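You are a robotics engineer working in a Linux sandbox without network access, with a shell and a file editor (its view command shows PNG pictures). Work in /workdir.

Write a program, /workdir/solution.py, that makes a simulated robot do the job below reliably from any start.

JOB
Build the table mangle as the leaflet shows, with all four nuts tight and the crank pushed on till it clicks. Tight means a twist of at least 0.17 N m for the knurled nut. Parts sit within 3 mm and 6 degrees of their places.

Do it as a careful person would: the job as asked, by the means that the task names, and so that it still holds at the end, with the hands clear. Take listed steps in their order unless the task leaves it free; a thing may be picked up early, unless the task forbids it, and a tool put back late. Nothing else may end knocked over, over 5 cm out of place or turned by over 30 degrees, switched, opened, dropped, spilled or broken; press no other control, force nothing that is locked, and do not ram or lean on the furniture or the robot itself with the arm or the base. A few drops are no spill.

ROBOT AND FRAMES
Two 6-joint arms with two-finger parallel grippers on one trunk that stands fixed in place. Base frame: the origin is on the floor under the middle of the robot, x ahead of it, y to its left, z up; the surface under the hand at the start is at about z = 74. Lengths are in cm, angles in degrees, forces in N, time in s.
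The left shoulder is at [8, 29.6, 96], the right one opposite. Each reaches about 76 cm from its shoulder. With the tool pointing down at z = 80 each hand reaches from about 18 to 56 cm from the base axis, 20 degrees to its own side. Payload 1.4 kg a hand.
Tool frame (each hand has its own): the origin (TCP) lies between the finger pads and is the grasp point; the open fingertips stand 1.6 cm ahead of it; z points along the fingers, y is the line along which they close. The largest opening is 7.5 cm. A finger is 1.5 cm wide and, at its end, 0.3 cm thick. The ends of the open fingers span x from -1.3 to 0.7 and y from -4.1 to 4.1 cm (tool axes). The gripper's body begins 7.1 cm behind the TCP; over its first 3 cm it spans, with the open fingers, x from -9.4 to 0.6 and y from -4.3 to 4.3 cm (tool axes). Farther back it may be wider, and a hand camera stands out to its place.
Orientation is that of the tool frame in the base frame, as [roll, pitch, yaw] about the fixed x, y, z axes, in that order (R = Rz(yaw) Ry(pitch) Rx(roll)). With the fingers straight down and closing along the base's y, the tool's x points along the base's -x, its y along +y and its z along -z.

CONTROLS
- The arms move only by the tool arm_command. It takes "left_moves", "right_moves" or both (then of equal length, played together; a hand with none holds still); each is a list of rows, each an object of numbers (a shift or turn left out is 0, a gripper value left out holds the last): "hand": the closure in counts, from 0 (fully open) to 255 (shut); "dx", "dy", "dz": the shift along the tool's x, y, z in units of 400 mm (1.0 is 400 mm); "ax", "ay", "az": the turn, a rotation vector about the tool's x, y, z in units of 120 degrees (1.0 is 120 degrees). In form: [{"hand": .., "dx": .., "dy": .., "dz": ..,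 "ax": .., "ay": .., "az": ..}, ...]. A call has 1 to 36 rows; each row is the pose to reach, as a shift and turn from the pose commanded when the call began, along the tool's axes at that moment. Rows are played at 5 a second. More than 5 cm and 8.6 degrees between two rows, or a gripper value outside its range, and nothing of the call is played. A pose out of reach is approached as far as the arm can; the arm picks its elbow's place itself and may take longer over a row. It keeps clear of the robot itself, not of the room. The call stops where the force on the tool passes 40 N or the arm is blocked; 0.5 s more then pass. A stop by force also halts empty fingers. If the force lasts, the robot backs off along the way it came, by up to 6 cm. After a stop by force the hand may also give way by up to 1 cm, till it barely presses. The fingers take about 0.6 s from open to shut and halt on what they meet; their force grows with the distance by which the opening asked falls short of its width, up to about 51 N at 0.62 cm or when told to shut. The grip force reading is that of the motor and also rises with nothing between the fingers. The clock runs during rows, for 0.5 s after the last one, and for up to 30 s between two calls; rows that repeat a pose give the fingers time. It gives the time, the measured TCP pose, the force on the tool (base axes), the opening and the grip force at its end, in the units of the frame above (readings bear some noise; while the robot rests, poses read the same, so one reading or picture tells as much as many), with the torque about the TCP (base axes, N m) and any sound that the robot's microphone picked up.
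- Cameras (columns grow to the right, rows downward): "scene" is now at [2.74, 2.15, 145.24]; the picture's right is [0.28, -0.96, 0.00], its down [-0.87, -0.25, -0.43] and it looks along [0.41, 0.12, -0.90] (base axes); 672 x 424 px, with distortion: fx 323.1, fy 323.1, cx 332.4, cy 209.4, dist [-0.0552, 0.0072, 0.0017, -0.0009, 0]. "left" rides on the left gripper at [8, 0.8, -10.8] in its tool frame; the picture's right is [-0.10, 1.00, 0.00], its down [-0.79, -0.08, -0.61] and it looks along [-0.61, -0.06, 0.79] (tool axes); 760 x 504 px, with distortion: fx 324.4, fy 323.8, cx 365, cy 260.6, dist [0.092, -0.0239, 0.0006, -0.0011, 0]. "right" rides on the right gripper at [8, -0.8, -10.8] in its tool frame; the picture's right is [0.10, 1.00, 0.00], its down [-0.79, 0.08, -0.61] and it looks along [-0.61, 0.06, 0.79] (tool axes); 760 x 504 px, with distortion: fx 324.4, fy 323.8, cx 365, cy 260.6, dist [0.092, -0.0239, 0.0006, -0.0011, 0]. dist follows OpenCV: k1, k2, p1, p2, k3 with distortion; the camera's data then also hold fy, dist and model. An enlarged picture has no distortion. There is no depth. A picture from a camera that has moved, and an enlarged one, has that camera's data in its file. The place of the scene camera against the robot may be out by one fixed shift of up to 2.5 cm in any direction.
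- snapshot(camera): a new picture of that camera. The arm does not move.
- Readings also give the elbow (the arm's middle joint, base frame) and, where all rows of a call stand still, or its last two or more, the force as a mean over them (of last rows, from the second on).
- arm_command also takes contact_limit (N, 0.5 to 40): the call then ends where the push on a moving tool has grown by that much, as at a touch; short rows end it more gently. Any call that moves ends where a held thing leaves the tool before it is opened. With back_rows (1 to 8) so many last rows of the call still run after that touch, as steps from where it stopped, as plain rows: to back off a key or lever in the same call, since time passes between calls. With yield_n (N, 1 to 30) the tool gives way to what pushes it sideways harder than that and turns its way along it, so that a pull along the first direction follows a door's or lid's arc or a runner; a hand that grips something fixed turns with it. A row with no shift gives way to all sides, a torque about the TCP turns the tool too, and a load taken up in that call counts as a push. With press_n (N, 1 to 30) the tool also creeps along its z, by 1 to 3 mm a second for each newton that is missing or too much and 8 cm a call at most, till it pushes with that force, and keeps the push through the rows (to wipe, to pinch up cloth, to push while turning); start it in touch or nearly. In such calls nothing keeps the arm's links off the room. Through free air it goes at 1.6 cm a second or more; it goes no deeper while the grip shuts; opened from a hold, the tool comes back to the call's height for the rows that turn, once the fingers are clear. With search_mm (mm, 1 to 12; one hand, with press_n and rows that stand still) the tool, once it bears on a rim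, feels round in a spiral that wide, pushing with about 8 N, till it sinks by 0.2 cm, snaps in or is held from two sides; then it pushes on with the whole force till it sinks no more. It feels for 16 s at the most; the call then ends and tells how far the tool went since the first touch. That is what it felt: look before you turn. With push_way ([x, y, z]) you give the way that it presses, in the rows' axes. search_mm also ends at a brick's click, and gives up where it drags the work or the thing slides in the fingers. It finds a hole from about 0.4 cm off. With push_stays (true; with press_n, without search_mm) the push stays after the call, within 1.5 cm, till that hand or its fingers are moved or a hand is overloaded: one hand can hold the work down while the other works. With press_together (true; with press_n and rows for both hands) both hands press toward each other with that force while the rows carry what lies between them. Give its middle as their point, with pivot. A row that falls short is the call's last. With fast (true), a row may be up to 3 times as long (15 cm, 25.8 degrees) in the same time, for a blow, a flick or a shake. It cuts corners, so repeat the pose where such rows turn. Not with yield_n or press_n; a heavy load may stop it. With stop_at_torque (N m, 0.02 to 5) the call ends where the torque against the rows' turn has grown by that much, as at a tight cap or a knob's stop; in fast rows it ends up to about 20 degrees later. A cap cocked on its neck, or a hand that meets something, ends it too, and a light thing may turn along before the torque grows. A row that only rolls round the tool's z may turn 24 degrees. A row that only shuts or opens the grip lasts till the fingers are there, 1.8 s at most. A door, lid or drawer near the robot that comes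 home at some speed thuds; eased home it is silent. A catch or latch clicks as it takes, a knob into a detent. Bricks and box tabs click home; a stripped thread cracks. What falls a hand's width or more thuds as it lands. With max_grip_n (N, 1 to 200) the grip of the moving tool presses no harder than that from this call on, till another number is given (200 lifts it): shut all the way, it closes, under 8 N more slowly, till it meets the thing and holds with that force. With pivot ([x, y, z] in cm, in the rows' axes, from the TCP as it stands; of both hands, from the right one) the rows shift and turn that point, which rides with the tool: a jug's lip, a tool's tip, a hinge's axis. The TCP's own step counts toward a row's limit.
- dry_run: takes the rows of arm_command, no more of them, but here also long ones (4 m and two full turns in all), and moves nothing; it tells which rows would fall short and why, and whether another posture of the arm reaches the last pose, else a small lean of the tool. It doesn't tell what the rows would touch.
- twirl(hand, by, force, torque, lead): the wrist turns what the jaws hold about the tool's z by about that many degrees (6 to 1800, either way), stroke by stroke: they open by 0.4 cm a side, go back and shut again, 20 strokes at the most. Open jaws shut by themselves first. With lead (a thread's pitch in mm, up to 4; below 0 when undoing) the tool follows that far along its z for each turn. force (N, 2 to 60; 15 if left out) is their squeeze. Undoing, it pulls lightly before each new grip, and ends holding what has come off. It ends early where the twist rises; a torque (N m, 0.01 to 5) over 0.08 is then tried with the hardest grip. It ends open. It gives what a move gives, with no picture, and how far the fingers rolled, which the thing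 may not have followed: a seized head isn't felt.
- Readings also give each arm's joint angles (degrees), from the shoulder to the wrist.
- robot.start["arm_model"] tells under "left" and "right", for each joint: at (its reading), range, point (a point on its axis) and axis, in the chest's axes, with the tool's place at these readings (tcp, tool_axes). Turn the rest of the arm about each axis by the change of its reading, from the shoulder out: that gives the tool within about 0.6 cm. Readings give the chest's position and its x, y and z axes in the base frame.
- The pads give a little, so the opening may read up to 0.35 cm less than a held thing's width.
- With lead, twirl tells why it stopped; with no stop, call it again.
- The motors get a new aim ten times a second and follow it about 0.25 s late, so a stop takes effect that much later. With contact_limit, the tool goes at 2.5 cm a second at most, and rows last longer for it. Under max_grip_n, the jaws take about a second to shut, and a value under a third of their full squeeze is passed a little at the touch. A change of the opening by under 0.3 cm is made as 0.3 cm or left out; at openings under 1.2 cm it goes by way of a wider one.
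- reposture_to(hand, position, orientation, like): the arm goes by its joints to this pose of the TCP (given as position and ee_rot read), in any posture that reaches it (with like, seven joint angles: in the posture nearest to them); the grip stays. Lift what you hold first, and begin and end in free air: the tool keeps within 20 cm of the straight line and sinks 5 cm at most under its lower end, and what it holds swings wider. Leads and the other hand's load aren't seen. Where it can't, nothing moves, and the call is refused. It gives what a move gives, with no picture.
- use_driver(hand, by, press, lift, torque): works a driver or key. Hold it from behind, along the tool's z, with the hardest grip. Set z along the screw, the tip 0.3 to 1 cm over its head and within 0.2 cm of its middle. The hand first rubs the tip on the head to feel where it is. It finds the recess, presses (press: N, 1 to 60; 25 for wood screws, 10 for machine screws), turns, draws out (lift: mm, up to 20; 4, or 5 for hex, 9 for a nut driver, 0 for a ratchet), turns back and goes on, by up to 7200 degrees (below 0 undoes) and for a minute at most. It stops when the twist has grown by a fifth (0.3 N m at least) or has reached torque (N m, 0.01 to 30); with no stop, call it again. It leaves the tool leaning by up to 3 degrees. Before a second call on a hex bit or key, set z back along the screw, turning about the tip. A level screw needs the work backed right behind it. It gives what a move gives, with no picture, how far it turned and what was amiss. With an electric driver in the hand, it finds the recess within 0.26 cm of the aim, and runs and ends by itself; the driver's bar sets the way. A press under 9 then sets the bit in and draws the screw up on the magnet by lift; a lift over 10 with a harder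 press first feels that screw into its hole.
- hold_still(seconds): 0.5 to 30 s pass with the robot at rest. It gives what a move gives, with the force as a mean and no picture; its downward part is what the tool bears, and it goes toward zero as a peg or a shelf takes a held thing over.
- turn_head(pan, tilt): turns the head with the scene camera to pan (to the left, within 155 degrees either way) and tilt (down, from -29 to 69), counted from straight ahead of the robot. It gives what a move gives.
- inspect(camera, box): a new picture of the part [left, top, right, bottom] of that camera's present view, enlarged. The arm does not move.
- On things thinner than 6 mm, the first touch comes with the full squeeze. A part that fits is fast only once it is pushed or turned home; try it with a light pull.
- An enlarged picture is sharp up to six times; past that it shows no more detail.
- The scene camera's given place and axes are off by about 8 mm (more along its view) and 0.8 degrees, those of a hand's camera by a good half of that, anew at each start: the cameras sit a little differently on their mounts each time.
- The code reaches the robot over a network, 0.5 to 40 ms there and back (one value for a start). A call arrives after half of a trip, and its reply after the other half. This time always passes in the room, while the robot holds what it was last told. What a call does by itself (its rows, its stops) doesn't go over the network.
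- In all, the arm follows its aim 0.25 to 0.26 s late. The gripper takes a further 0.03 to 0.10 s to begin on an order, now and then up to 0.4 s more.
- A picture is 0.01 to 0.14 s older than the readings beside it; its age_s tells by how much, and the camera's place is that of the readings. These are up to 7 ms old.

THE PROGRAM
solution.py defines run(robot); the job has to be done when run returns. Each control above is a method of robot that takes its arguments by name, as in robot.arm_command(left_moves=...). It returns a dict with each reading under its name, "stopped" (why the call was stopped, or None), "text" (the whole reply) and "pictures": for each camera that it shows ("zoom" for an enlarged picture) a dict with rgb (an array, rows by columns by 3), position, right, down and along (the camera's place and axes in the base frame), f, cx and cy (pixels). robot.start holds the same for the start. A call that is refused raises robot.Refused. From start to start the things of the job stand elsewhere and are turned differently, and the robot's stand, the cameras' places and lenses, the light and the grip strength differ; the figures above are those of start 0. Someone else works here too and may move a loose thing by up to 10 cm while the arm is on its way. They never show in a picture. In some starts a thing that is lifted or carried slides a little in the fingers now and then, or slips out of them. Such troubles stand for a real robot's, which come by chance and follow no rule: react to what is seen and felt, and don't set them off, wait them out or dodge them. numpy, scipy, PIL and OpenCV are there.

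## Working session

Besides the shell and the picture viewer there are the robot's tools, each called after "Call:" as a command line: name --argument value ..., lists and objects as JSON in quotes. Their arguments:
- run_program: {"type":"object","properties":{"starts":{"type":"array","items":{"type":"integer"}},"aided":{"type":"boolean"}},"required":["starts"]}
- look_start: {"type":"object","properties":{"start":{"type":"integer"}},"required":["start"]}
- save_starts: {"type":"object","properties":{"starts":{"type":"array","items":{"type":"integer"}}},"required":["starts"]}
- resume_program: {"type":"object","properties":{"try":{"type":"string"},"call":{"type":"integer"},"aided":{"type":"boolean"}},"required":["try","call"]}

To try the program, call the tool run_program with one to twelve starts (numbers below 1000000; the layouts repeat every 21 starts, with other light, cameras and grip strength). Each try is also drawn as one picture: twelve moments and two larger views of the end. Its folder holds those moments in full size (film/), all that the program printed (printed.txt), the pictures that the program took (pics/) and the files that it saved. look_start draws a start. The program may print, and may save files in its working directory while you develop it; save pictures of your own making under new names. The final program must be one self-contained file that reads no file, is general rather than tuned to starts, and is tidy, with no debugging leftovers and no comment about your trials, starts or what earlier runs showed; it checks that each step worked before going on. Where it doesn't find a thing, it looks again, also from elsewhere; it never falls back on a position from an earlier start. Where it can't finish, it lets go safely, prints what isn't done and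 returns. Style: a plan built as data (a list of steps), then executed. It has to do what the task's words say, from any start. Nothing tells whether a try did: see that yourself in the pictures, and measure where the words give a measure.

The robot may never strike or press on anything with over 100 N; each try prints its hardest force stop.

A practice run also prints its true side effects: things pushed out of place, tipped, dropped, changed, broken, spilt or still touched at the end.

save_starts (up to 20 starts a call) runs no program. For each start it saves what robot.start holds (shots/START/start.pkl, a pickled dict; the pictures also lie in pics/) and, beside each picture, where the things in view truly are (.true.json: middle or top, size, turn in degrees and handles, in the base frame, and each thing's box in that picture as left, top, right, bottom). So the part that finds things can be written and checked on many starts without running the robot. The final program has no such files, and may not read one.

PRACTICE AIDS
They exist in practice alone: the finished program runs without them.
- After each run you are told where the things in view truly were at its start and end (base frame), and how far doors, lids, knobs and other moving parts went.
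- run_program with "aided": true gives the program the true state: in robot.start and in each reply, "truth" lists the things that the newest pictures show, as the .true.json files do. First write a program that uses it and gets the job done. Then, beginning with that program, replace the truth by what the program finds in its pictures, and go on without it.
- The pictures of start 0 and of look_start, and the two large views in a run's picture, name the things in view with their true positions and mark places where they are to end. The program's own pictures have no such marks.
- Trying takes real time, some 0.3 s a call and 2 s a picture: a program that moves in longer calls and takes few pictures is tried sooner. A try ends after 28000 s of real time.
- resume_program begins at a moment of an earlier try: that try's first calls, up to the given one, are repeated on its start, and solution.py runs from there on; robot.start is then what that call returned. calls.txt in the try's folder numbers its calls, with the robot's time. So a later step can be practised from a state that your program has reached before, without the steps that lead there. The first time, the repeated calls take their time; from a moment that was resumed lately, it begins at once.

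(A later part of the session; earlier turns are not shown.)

```bash
cd /workdir; ls; ls runs | tail -20; wc -l dev/*.py; cat dev/job.py
```

```text
L
bak
dev
pics
runs
shots
solution.py
start0
037_start32
037_start33
037_start37
038_start33
039_start33
040_start33
041_start33
042_start33
043_start30
043_start32
043_start33
043_start37
044_start22
044_start23
044_start26
044_start27
044_start28
044_start31
044_start38
044_start40
    56 dev/a1.py
    21 dev/a2.py
    13 dev/a3.py
    25 dev/a4.py
   364 dev/arm.py
    19 dev/build.py
    33 dev/c1.py
    17 dev/d1.py
     5 dev/d10.py
    25 dev/d2.py
    13 dev/d3.py
    10 dev/d4.py
    12 dev/d5.py
    16 dev/d6.py
    10 dev/d7.py
    11 dev/d8.py
    16 dev/d9.py
    81 dev/dbg.py
   126 dev/devtools.py
    18 dev/e1.py
     6 dev/e10.py
     8 dev/e11.py
    21 dev/e12.py
     5 dev/e13.py
    18 dev/e2.py
    23 dev/e3.py
     9 dev/e4.py
    14 dev/e5.py
     5 dev/e6.py
    16 dev/e7.py
    13 dev/e8.py
    16 dev/e9.py
     4 dev/ed.py
   128 dev/find.py
    15 dev/g1.py
    56 dev/g2.py
   511 dev/geo.py
    28 dev/h1.py
   509 dev/job.py
    20 dev/k0.py
    10 dev/k1.py
   106 dev/kin.py
    99 dev/lib0.py
   237 dev/look.py
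    21 dev/m1.py
    13 dev/m2.py
    38 dev/maps.py
    10 dev/mont.py
   389 dev/move.py
    46 dev/p1.py
   185 dev/parts.py
     3 dev/parts0.py
    11 dev/q1.py
    10 dev/q10.py
    24 dev/q11.py
    10 dev/q12.py
    32 dev/q13.py
    24 dev/q14.py
    13 dev/q2.py
     8 dev/q3.py
    28 dev/q4.py
    14 dev/q5.py
    33 dev/q6.py
     6 dev/q7.py
    26 dev/q8.py
     9 dev/q9.py
    20 dev/s1.py
     9 dev/s2.py
    22 dev/s3.py
    17 dev/s4.py
    24 dev/s5.py
    10 dev/s6.py
   281 dev/see.py
   318 dev/shop.py
   109 dev/space.py
    15 dev/t1.py
    16 dev/t10.py
     6 dev/t2.py
    21 dev/t3.py
    17 dev/t4.py
    12 dev/t5.py
     8 dev/t6.py
    15 dev/t7.py
    23 dev/t8.py
    19 dev/t9.py
    12 dev/v1.py
    48 dev/v10.py
    26 dev/v11.py
     7 dev/v12.py
    10 dev/v2.py
    15 dev/v3.py
    22 dev/v4.py
    21 dev/v5.py
    19 dev/v6.py
    22 dev/v7.py
    11 dev/v8.py
     5 dev/v9.py
  4901 total
from move import *
from contextlib import suppress

# ---------------------------------------------------------------- the plan

class Step:
    """Something to do with a part: its place in the frame, the way that it comes from, and how far out along it it enters.

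    A part is let go at one of its release lengths, with the fingers opened by spare, in any of its free turns.
    It goes in straight, unless it has a path of shifts and tilts."""

    def __init__(self, action, kind, place, entry, way=UP, releases=(0.,), spare=1., path=(), turns=(np.eye(4),),
                 leeway=(0.6, 0.5, 5.)):
        self.action, self.kind, self.place, self.entry, self.way = action, kind, place, entry, np.array(way, float)
        self.releases, self.spare, self.path, self.turns, self.leeway = releases, spare, path, turns, leeway

    def home(self, place):
        """The part's right place, in the turn that is nearest to some pose."""
        if len(self.turns) > 1:
            return self.place @ turn_x(heading(place[1:3, 1]))
        return self.kind.nearest(self.place, place)

    def misfit(self, place):
        """How far a pose stands out along the way in, lies beside it, and is tilted."""
        home = self.home(place)
        shifts = apply(place, self.kind.shape.corners) - apply(home, self.kind.shape.corners)
        return (shifts @ self.way).max(), np.linalg.norm(np.cross(shifts.mean(0), self.way)), gap(place, home)[1]


ENDS = (CHEEK, -CHEEK)
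STUDS = [(x, y) for x in ENDS for y in (STUD, -STUD)]
DRIVE_AXIS, TOP_AXIS, NUT_SEAT, THREAD = 8.2, 13.15, 20.12, 0.6
CRANK_PLACE, HUB_END, HANDLE, HANDLE_RADIUS = shift(15.1, 0, DRIVE_AXIS), (2.92, 0, 0), (6.5, 0, -5.7), 1.15
SHAFT_TIP, HUB_TIP, FLOAT = 14.4, 18.25, 0.18
# The pan goes between its ribs with one corner first, then with one side, then whole.
PAN_CORNER = shift(10, -2.75, BASE_TOP)
ROCKING = [PAN_CORNER @ shift(x, y, z) @ turn_y(pitch) @ turn_x(roll) @ inv(PAN_CORNER) for x, y, z, pitch, roll in
           [(-0.45, 0.4, 0.85, 4, 8), (-0.45, 0.4, -0.2, 4, 8), (0.35, 0.4, -0.2, 2.5, 8), (0.5, 0.4, -0.1, 0, 8),
            (0.3, -0.7, -0.1, 0, 8), (0.3, -0.7, -0.15, 0, 0), (0.1, 0, -0.3, 0, 0)]]
PLAN = [Step('set_up', FRAME, np.eye(4), 0.),
        Step('fit', PAN, shift(z=BASE_TOP), 0.5, path=ROCKING, leeway=(0.4, 0.3, 3.5)),
        *[Step('fit', WOOD, shift(x, 0, SLOT_FLOOR), 10.65, releases=(7., 7.7, 8.4, 9.1)) for x in ENDS],
        Step('fit', DRIVE_ROLLER, shift(z=DRIVE_AXIS), 8.85),
        Step('fit', TOP_ROLLER, shift(z=TOP_AXIS), 3.9),
        *[Step('fit', BRASS, shift(x, 0, 13.5), 2.75, releases=(0.8, 1.4)) for x in ENDS],
        *[Step('fit', SPRING, shift(x, 0, 16.5), 1.2, spare=0.8, leeway=(0.7, 0.6, 10.)) for x in ENDS],
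        Step('fit', RAIL, shift(z=SPACER_TOP), 2.1),
        *[step for x, y in STUDS for step in (Step('fit', NUT, shift(x, y, NUT_SEAT + THREAD), 0.7, releases=(0.1,), leeway=(0.55, 0.3, 8.)),
                                              Step('tighten', NUT, shift(x, y, NUT_SEAT), THREAD, spare=1.1))],
        *[Step('fit', BOARD, shift(0, y, BRACKET_TOP), 1.5, releases=(0., 0.7), spare=0.7) for y in (BOARD_PEG, -BOARD_PEG)],
        Step('fit', CRANK, CRANK_PLACE, 2.1, way=(1, 0, 0), releases=(0.5,), turns=ABOUT_X, leeway=(1.7, 0.5, 8.)),
        Step('click', CRANK, CRANK_PLACE, 2.1, way=(1, 0, 0), turns=ABOUT_X),
        Step('centre', DRIVE_ROLLER, shift(z=DRIVE_AXIS), 0.),
        Step('hang', CRANK, CRANK_PLACE, 0.),
        Step('centre', DRIVE_ROLLER, shift(z=DRIVE_AXIS), 0.)]
PRESSED = (WOOD, BRASS, DRIVE_ROLLER, TOP_ROLLER, RAIL, BOARD)
HOVER, BRINK, PECK, POKE_RUN_UP = 1.2, 0.35, 0.14, 4.
PECKS = [[(0, 0)], [(0, 0), (-1, 0), (1, 0), (-2, 0), (2, 0)], [(0, -1), (0, 1), (-3, 0), (3, 0)], [(-1, -1), (1, 1), (-1, 1), (1, -1)],
         [(-4, 0), (4, 0), (0, -2), (0, 2)]]
PITCH, LEAST_STROKE, LONGEST_STROKE = 0.1, 60., 112.5
RUNNING_GRIP, SEATING_TWIST, TIGHT_TWIST, LEAST_TWIST = 25., 0.18, 0.36, 0.28


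def step_for(kind):
    """The first step that deals with a part of some kind."""
    return next(step for step in PLAN if step.kind is kind)


# ---------------------------------------------------------------- fitting the parts

class Fitter(Mover):
    """Fits parts into the frame."""

    def gauge(self, arm, first):
        """Measures the frame and the held part in the same pictures."""
        thing = arm.held
        thing.T = arm.T @ arm.in_hand
        views = [self.pictured(arm, thing, 2.5)] + ([arm.look()] if thing.kind.small else [])
        if not any(self.see_held(arm, views, slide) for slide in (0.12, 0.5, 1.2)[first:]):
            raise Trouble(f'the {thing.kind.name} is not to be made out in the fingers')
        side = self.side_view(thing)
        if self.see_frame(views, 0.4 if first else 0.12, side, arm) < 0.25:
            raise Astray('the frame is not where it was')
        if first and side and not thing.kind.small:
            self.see_held(arm, views + side, 0.4)
            self.see_frame(views, 0.12, side, arm)

    def on_way(self, arm, step, place, length):
        """The pose of the tool with its part some length out from its place."""
        return self.frame.T @ shift(*step.way * length) @ place @ inv(arm.in_hand)

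    def length_out(self, arm, step, place):
        return step.way @ (inv(self.frame.T) @ arm.T @ arm.in_hand - place)[:3, 3]

    def approach(self, arm, step, place):
        """Carries the held part to where its way in begins, far enough out for the errors of the map."""
        lengths = step.entry + HOVER + np.arange(0, 6.1, 0.75)
        q, room = arm.joints(np.array([self.on_way(arm, step, place, length) for length in lengths]))
        clear = arm.free(q, self.relief(), arm.opening, 1.2, apply(arm.in_hand, step.kind.skin), shy=False)
        self.go(arm, self.on_way(arm, step, place, lengths[np.argmax(clear | (np.r_[room[1:], 0] < 4))]))

    def align(self, arm, step, place, release):
        """Brings the held part to the brink of its way in, till the pictures ask for no more change."""
        length, first = max(step.entry + HOVER, self.length_out(arm, step, place)), None
        for _ in range(6):
            before = self.on_way(arm, step, place, length)
            if first:
                self.set_frame(first[0])
                arm.in_hand = first[1]
            self.gauge(arm, not first)
            distance, angle = gap(before @ arm.in_hand, self.on_way(arm, step, place, length) @ arm.in_hand)
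            change = distance + math.radians(angle) * step.kind.shape.radius
            trace('align', step.kind.name, length, change, untwist(inv(self.frame.T @ place) @ arm.held.T) * UNITS, 'sag', arm.sag * UNITS)  #DEV
            if not first:
                self.check_room(arm, step, place, release)
            elif change < 0.15:
                break
            if change > 0.6:
                arm.reach(self.on_way(arm, step, place, length), 0.5)
            if not first and length < step.entry + HOVER + 1.6:
                first = self.frame.T, arm.in_hand
            length = step.entry + (BRINK if first else HOVER)
            arm.reach(self.on_way(arm, step, place, length), 0.3 if first else 0.8)

    def lower(self, arm, step, place, release):
        """Takes the held part along its way to where it is let go. Returns whether it got there."""
        if step.path:
            arm.move([self.frame.T @ motion @ place @ inv(twist(arm.sag) @ arm.in_hand) for motion in step.path], 0.25)
            trace('rocked', untwist(inv(self.frame.T @ place) @ arm.T @ arm.in_hand) * UNITS, np.array(arm['wrist_force']))  #DEV
            return self.length_out(arm, step, place) < 0.6
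        length, end = step.entry + BRINK, release - 0.12
        while length > end:
            length = max(end, length - (0.9 if length > step.entry - 1 or length < 2 else 2.))
            arm.feel(self.on_way(arm, step, place, length), 0.2 if length > step.entry - 1 else 0.4, 22.)
            trace('lower', length, untwist(inv(self.frame.T @ place) @ arm.T @ arm.in_hand) * UNITS, np.array(arm['wrist_force']))  #DEV
            if self.length_out(arm, step, place) > length + 0.25 and not self.is_in(arm, step, place, release):
                return False
        return True

    def is_in(self, arm, step, place, release):
        """Whether the held part is at the end of its way, as far as the arm's readings tell."""
        return self.length_out(arm, step, place) < release + min(0.5, (step.entry - release) / 2)

    def check_room(self, arm, step, place, release):
        """Raises Trouble if the hand would meet the frame on the way in, as the part lies in the fingers."""
        motions = [shift(*step.way * length) for length in np.arange(release, step.entry + 1, 0.7)] + list(step.path)
        room = min(FRAME.shape.distance(apply(motion @ place @ inv(arm.in_hand), hand(arm.opening)[2])).min() for motion in motions)
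        trace('room', room)  #DEV
        if room < 0:
            raise Trouble(f'the {step.kind.name} lies badly in the fingers')

    def insert(self, arm, step, place, release):
        """Puts the held part in; where it catches, draws it back and tries a little to one side."""
        self.approach(arm, step, place)
        for pecks in PECKS:
            self.check_grip(arm)
            self.align(arm, step, place, release)
            sideways = unit(np.cross(step.way, (arm.held.centre - (arm.T @ arm.mount)[:3, 3]) @ self.frame.T[:3, :3]))
            for a, b in pecks:
                aim = shift(*PECK * (a * np.cross(sideways, step.way) + b * sideways)) @ place
                if a or b:
                    arm.reach(self.on_way(arm, step, aim, step.entry + BRINK), 0.3)
                if self.lower(arm, step, aim, release):
                    with suppress(Trouble):
                        self.gauge(arm, False)
                    trace('in?', untwist(inv(self.frame.T @ place) @ arm.T @ arm.in_hand) * UNITS)  #DEV
                    if step.path or self.is_in(arm, step, place, release):
                        return
                arm.reach(self.on_way(arm, step, aim, step.entry + HOVER), 0.6)
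        raise Trouble(f'the {step.kind.name} does not go in')

    def see_fitted(self, arm, thing, step):
        """Measures where a part has come to sit. Returns the score of the fit and the pose in the frame's coordinates."""
        views = [arm.look()] + ([self.pictured(arm, thing, 2.)] if thing.kind.small else [])
        side = self.side_view(thing)
        if self.see_frame(views, 0.3, side, arm, thing) < 0.25:
            raise Astray('the frame is not where it was')
        starts = [self.frame.T @ shift(*step.way * length) @ step.home(thing.place) @ turn
                  for length in np.arange(-THREAD * (thing.kind is NUT), step.entry + 0.5, 0.3) for turn in step.turns]
        hold = stiffness(0.2, (2. if len(step.turns) == 1 else 10., 2., 2.))
        score, T, _ = best_fit(views + side, thing.shape, starts, hold, 0.1 if len(step.turns) == 1 else 0.3, self.cover(thing), 4, 0.04)
        trace('fitted', thing.kind.name, score, untwist(inv(self.frame.T @ step.home(inv(self.frame.T) @ T)) @ T) * UNITS, view=views[-1], items=[(thing.shape, T)])  #DEV
        return score, inv(self.frame.T) @ T

    def assign(self, thing, place):
        thing.place, thing.T = place, self.frame.T @ place

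    def look_at(self, thing):
        """Brings a hand's camera to where it has a good view of a fitted part. Returns the arm."""
        return self.visit(apply(thing.T, thing.kind.skin[::1 + len(thing.kind.skin) // 20]), 16, 26) or self.left

    def verify(self, arm, thing, step):
        """Checks that a part sits in its place, and presses it down if it has stuck on its way there.

        Otherwise the part counts as loose again, and Trouble is raised."""
        for attempt in range(3):
            arm = arm if arm and not attempt else self.look_at(thing)
            score, place = self.see_fitted(arm, thing, step)
            trace('verify', score, step.misfit(place))  #DEV
            if score > 0.4 and np.less(step.misfit(place), step.leeway).all():
                self.assign(thing, place if thing.kind is CRANK else step.home(place))
                return
            if attempt == 1 and score > 0.4 and thing.kind in PRESSED:
                self.assign(thing, place)
                top = np.r_[apply(place, thing.shape.centre)[:2], apply(place, thing.shape.corners)[:, 2].max()]
                with suppress(NoGrip):
                    self.poke(top, -step.way, 7.)
        thing.place, thing.T = None, self.frame.T @ place
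        if score < 0.4:
            self.lose(thing, arm)
        raise Trouble(f'the {thing.kind.name} does not sit in its place')

    def poke_for(self, spot, way, relief, n=12000):
        """The cost, the arm and the tool's pose that suit best to press on a spot with the shut fingertips.

        The spot, the way of the push and the pose are given in the frame's coordinates."""
< truncated lines 345-354 >
...c, arm, U) for c, U in zip(cost, T[ok])]
        return min(options, key=lambda o: o[0], default=(np.inf, None, None))

    def poke(self, spot, way, most, depth=2.):
        """Presses on a spot of the assembly harder and harder, till something clicks or the fingertips have gone some depth."""
        cost, arm, T = self.poke_for(spot, way, self.relief())
        if arm is None:
            raise NoGrip('no hand gets to where it has to press')
        trace('poke', arm.side, cost, T[:3, 2], T[:3, 0], depth)  #DEV
        self.go(arm, self.frame.T @ shift(*-way * POKE_RUN_UP) @ T, 0.)
        self.see_frame([arm.look()], 0.5)
        arm.reach(self.frame.T @ shift(*-way) @ T)
        direction, clicked, force, gone = self.frame.T[:3, :3] @ way, arm.clicked, 0., -1.
        arm.feel(self.frame.T @ T)
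        for _ in range(30):
            off = (inv(self.frame.T) @ arm.T - T)[:3, 3]
            trace('poked', force, -direction @ arm['wrist_force'], off, gap(self.frame.T @ T, arm.T)[1], arm.clicked)  #DEV
            force, gone = force + 2.5 * (off @ way < gone + 0.1), off @ way
            if arm.clicked != clicked or force > most or gone > depth - 0.05 or np.linalg.norm(np.cross(off, way)) > 1.2:
                break
            if arm.push(self.frame.T @ shift(*way * min(gone + 0.25, depth)) @ T, force * direction):
                break
        arm.push(arm.T, 0 * UP)
        arm.move(self.frame.T @ shift(*-way * POKE_RUN_UP) @ T, 1.)
        arm.settle()

    def adjust(self, measure, leeway, most):
        """Pokes at the assembly till a measure, which gives the spot, the way and the distance to go, is within some leeway."""
        extra, last = 0., None
        for _ in range(5):
            spot, way, distance = measure()
            if distance < leeway:
                return
            extra, last = extra + 0.15 if last is not None and last @ way > 0 else 0., way
            self.poke(spot, way, most, distance + extra)
        raise Trouble('a part does not stay where it is pushed')

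    def set_up(self, step):
        """Puts the frame within reach, and lets its x point to the end at which the crank is better fitted."""
        self.place_frame()
        roller, crank = step_for(DRIVE_ROLLER), step_for(CRANK)
        rollers, poses, costs = self.find(DRIVE_ROLLER), self.frame.T @ HALF_TURN, []
        for T in poses:
            self.set_frame(T)
            relief = self.relief(*self.of_kind(*PARTS[1:]))
            cost = [self.poke_for(apply(CRANK_PLACE, HUB_END), -crank.way, relief)[0], 20., 20.,
                    self.poke_for((-SHAFT_TIP, 0, DRIVE_AXIS), crank.way, relief)[0] / 2]
            with suppress(NoGrip):
                cost[1] = self.legs_for(rollers, list(self.stations(roller, relief)))[3]
            with suppress(NoGrip):
                cost[2] = cheapest(list(self.stations(crank, relief)))[0].costs.min()
            swing = apply(T @ CRANK_PLACE @ np.array(ABOUT_X), CRANK.skin)
            costs.append(np.minimum(cost, 20).sum() + 20 * (not relief.clear(swing, 0.5, 0).all()))
            trace('crank end', level(T), np.array(cost), costs[-1])  #DEV
        self.set_frame(poses[np.argmin(costs)])

    def click(self, step):
        """Presses the crank home."""
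        crank = self.fitted_before(step)
        if not self.left.clicked:
            self.poke(apply(crank.place, HUB_END), -step.way, 30.)
        self.verify(None, crank, PLAN[PLAN.index(step) - 1])
        if not self.left.clicked:
            raise Trouble('the crank does not click')

    def crank_swing(self):
        """Where, which way and how far the crank's handle has to be pushed to hang straight down."""
        step = step_for(CRANK)
        crank = self.fitted(step)
        score, place = self.see_fitted(self.look_at(crank), crank, step)
        if score < 0.35:
            raise Trouble('the crank is not to be made out')
        self.assign(crank, place)
        angle = heading(place[1:3, 1])
        way = turn_x(angle - np.clip(angle, -30, 30) / 2)[:3, 1] * -np.sign(angle)
        trace('swing', angle)  #DEV
        return apply(place, HANDLE) - HANDLE_RADIUS * way, way, math.radians(min(30, abs(angle))) * -HANDLE[2]

    def hang(self, step):
        """Turns the crank till it hangs straight down."""
        self.adjust(self.crank_swing, 0.33, 12.)

    def end_float(self):
        """Where, which way and how far the roller that has slid most along its axis has to be pushed back."""
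        steps, floats = [step_for(DRIVE_ROLLER), step_for(TOP_ROLLER)], []
        tips = np.vstack([apply(self.frame.T @ step.place, ring(circle(0.6), 0, -SHAFT_TIP - 0.3)[::3]) for step in steps])
        arm = self.visit(tips, 16, 24) or self.left
        views = [arm.look(tips, 3.), arm.look()]
        if self.see_frame(views, 0.4, self.side_view(), arm) < 0.25:
            raise Astray('the frame is not where it was')
        for step in steps:
            starts = [self.frame.T @ shift(x) @ step.place for x in np.arange(-0.45, 0.46, 0.15)]
            score, T, _ = best_fit(views[:1], SHAFT_END, starts, stiffness((0.3, 0.05, 0.05), 0.1), 0.06, self.cover(self.fitted(step)), 4, 0.035)
            trace('float', score, (inv(self.frame.T) @ T)[:3, 3], view=views[0], items=[(SHAFT_END, T)])  #DEV
            if score < 0.35:
                raise Trouble(f'the end of the {step.kind.name} is not to be made out')
            floats.append((inv(self.frame.T) @ T)[0, 3])
        k = int(abs(floats[0]) < FLOAT)
        tip = -SHAFT_TIP if floats[k] < 0 else (HUB_TIP, SHAFT_TIP)[k]
        return apply(steps[k].place, (tip + floats[k], 0, 0)), np.array([-np.sign(floats[k]), 0, 0]), abs(floats[k])

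    def centre(self, step):
        """Pushes the rollers back to the middle, from where the push on the crank has slid them."""
        self.adjust(self.end_float, FLOAT, 20.)

    def stations(self, step, relief):
        """The poses at which the part of a step may be let go, each with its release length."""
        stations, F = {}, self.frame.T
        for k, release in enumerate(step.releases):
            motions = [shift(*step.way * length) for length in np.linspace(0, step.entry + HOVER - release, 4)]
            motions += [raised(motion, 0.8) for motion in step.path]
            if step.action == 'tighten':
                motions += [shift(z=length) @ step.place @ turn_z(-angle) @ inv(step.place)
                            for length in (0, step.entry) for angle in np.linspace(0, LEAST_STROKE, 3)]
            for turn in step.turns:
                T = F @ shift(*step.way * release) @ step.place @ turn
                stations[Station(step.kind, T, self.arms, relief, F @ motions @ inv(F), step.spare, k)] = release
        return stations

    def find(self, kind):
        """The loose things of some kind; what is missing is looked for first."""
        self.take_stock([kind])
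        loose = [t for t in self.of_kind(kind) if t.place is None]
        if not loose:
            self.seen[:] = False
            raise Trouble(f'no {kind.name} is to be seen')
        return [t for t in loose if self.in_frame(t)] or loose

    def fit(self, step):
        """Fetches a part, puts it in its place, lets go and checks how it sits."""
        arm, thing = None, self.fitted(step)
        if thing is None:
            things = self.find(step.kind)
            stations = self.stations(step, self.relief(*things))
            arm, station, T = self.fetch(things, list(stations))
            thing, place = arm.held, shift(*-step.way * stations[station]) @ inv(self.frame.T) @ T
            self.left.clicked = self.right.clicked = False
            self.insert(arm, step, place, stations[station])
            arm.open(arm.width + step.spare)
            arm.held = None
            self.assign(thing, place)
            arm.withdraw(raised(arm.aim, 3))
        self.verify(arm, thing, step)

    def fitted(self, step):
        """The part that has been put in the place of a step, or None."""
        placed = [t for t in self.of_kind(step.kind) if t.place is not None]
        return next((t for t in placed if np.linalg.norm((t.place - step.place)[:2, 3]) < 2.5), None)

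    def fitted_before(self, step):
        """The part that the step before has fitted; that step is done again if the part has come loose."""
        if self.fitted(step) is None:
            self.fit(PLAN[PLAN.index(step) - 1])
        return self.fitted(step)

    def stroke_angles(self, arm, step, place, relief):
        """The angles about its stud through which a nut can be turned in one stroke."""
        angles = np.arange(-LONGEST_STROKE, LONGEST_STROKE + 1, 7.5)
        q, room = arm.joints(np.array([[self.on_way(arm, step, place @ turn_z(-a), length) for a in angles] for length in (0, step.entry)]))
        ok = ((room > 4) & arm.free(q, relief, arm.width + step.spare, shy=False)).all(0)
        ok |= (angles >= 0) & (angles <= LEAST_STROKE)
        stretch = np.cumsum(~ok)
        angles = angles[ok & (stretch == stretch[len(angles) // 2])]
        return angles[np.abs(angles - np.median(angles) - 1) <= LONGEST_STROKE / 2 + 3.7]

    def see_nut(self, arm, nut, step, length, careful=False):
        """Measures how far a nut on its stud stands over its seat."""
        views = [self.pictured(arm, nut, 3.5)]
        side = self.side_view(nut) if careful else []
        self.see_frame(views + [arm.look()] if careful else views, 0.3 if careful else 0.1, side, arm)
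        views += side
        starts = [self.frame.T @ shift(z=length + dz) @ step.place for dz in np.arange(-0.6, 0.61, 0.2)]
        score, T, _ = best_fit(views, nut.shape, starts, stiffness((0.005, 0.005, 0.3), 0.2), 0.07, self.cover(nut), 3, 0.035)
        length = (inv(self.frame.T @ step.place) @ T)[2, 3]
        trace('nut', score, length, view=views[0], items=[(nut.shape, T)])  #DEV
        if score < 0.4:
            arm.withdraw(raised(arm.aim, 3))
            self.verify(None, nut, PLAN[PLAN.index(step) - 1])
            raise Trouble('the nut is not to be made out on its stud')
        self.assign(nut, shift(z=max(length, 0)) @ step.place)
        return length

    def try_twist(self, arm, poses):
        """Turns a nut by small steps with the hardest grip till it resists as a tight one. Returns the greatest twist."""
        arm.close()
        twists = []
        for T in between(poses[0], poses[4], 1., 2.5):
            arm.move([T] * 2)
            twists.append(arm['torque'][2])
            if twists[-1] > TIGHT_TWIST or len(twists) > 3 and max(twists) < SEATING_TWIST:
                break
        trace('twists', np.array(twists))  #DEV
        return np.mean(sorted(twists)[-2:])

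    def tighten(self, step):
        """Runs a nut down its stud stroke by stroke, and turns it tight."""
        nut = self.fitted_before(step)
        relief = self.relief(nut)
        station, k, turn, g = cheapest(list(self.stations(step, relief)))
        arm, place = self.arms[k], step.place @ NUT.turns[turn]
        arm.in_hand, arm.width = inv(NUT.grips[g]), NUT.widths[g]
        angles, opening = self.stroke_angles(arm, step, place, relief), arm.width + step.spare
        self.go(arm, self.on_way(arm, step, place, step.entry + HOVER + 0.6), opening)
        length = self.see_nut(arm, nut, step, (nut.place - step.place)[2, 3], True)
        arm.reach(self.on_way(arm, step, place, length))
        arm.sweep_through([self.on_way(arm, step, place @ turn_z(-a), length) for a in angles[angles <= 0][::-1]])
        seated, advance = False, PITCH * np.ptp(angles) / 360
        for count in range(int(2 * THREAD / advance)):
            if count % 5 == 0 or seated:
                length = self.see_nut(arm, nut, step, length)
            poses = [self.on_way(arm, step, place @ turn_z(-a), max(0, length) - 0.04) for a in angles]
            if gap(arm.aim, poses[0])[0] > 0.08:
                arm.move(poses[0])
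            if (seated or length < -0.12) and self.try_twist(arm, poses) > LEAST_TWIST and length < 0.22:
                arm.move(arm.T)
                arm.open(opening)
                arm.withdraw(raised(arm.aim, 3))
                return
            now = int(np.argmin([gap(T, arm.aim)[1] for T in poses]))
            seated = arm.sweep_through(poses[now:], 255, max_grip_n=RUNNING_GRIP, stop_at_torque=SEATING_TWIST)
            trace('stroke', length, untwist(inv(poses[-1]) @ arm.T) * UNITS, np.array(arm['wrist_force']), arm['torque'][2], arm['width'])  #DEV
            now = int(np.argmin([gap(T, arm.aim)[1] for T in poses]))
            arm.sweep_through(poses[now::-1], closure_for(opening))
            length -= advance
        raise Trouble('the nut does not come tight')

    def recover(self, trouble):
        """Gets the hands clear and empty after a trouble."""
        for arm in self.arms:
            if arm.held:
                with suppress(Trouble):
                    self.check_grip(arm)
            arm.back_off(self.relief())
            if arm.held:
                arm.shunned.append(arm.destination)
                self.put_down(arm)
        if isinstance(trouble, Astray):
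            self.refind_frame()
            self.follow_frame(self.look_at(self.frame), 1.5)

    def persist(self, action, *arguments, tries=16):
        """Does something, and begins it again after each trouble."""
        last = None
        for _ in range(tries):
            try:
                if last:
                    self.recover(last)
                return action(*arguments)
            except (Trouble, self.robot.Refused, ValueError) as trouble:
                trace('TROUBLE', trouble if isinstance(trouble, Trouble) else traceback.format_exc())  #DEV
                last = trouble
        raise Trouble(last)

    def prepare(self):
        """Maps the table, and learns the errors of the arms and their cameras."""
        self.persist(self.map_table, tries=3)
        for arm, count in zip(self.arms, (9, 7)):
            arm.find_mount()
            self.persist(self.calibrate, arm, count, tries=3)
            self.persist(self.park, arm)
        self.persist(self.survey)
        self.persist(self.sweep, PARTS)

    def clear_hands(self):
        """Lets go of everything safely, and takes the hands away from the work."""
        with suppress(Trouble):
            self.persist(self.recover, None, tries=3)
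        for arm in self.arms:
            with suppress(Trouble):
                self.persist(self.park, arm, 60, tries=3)


def run(robot):
    fitter, steps = Fitter(robot), list(PLAN)
    try:
        fitter.prepare()
        while steps:
            fitter.persist(getattr(fitter, steps[0].action), steps[0])
            steps.pop(0)
    except Trouble as trouble:
        print(f'Gave up: {trouble}. Not done: ' + ', '.join(f'{step.action} ({step.kind.name})' for step in steps) + '.')
    else:
        print('The mangle is built.')
    fitter.clear_hands()
```

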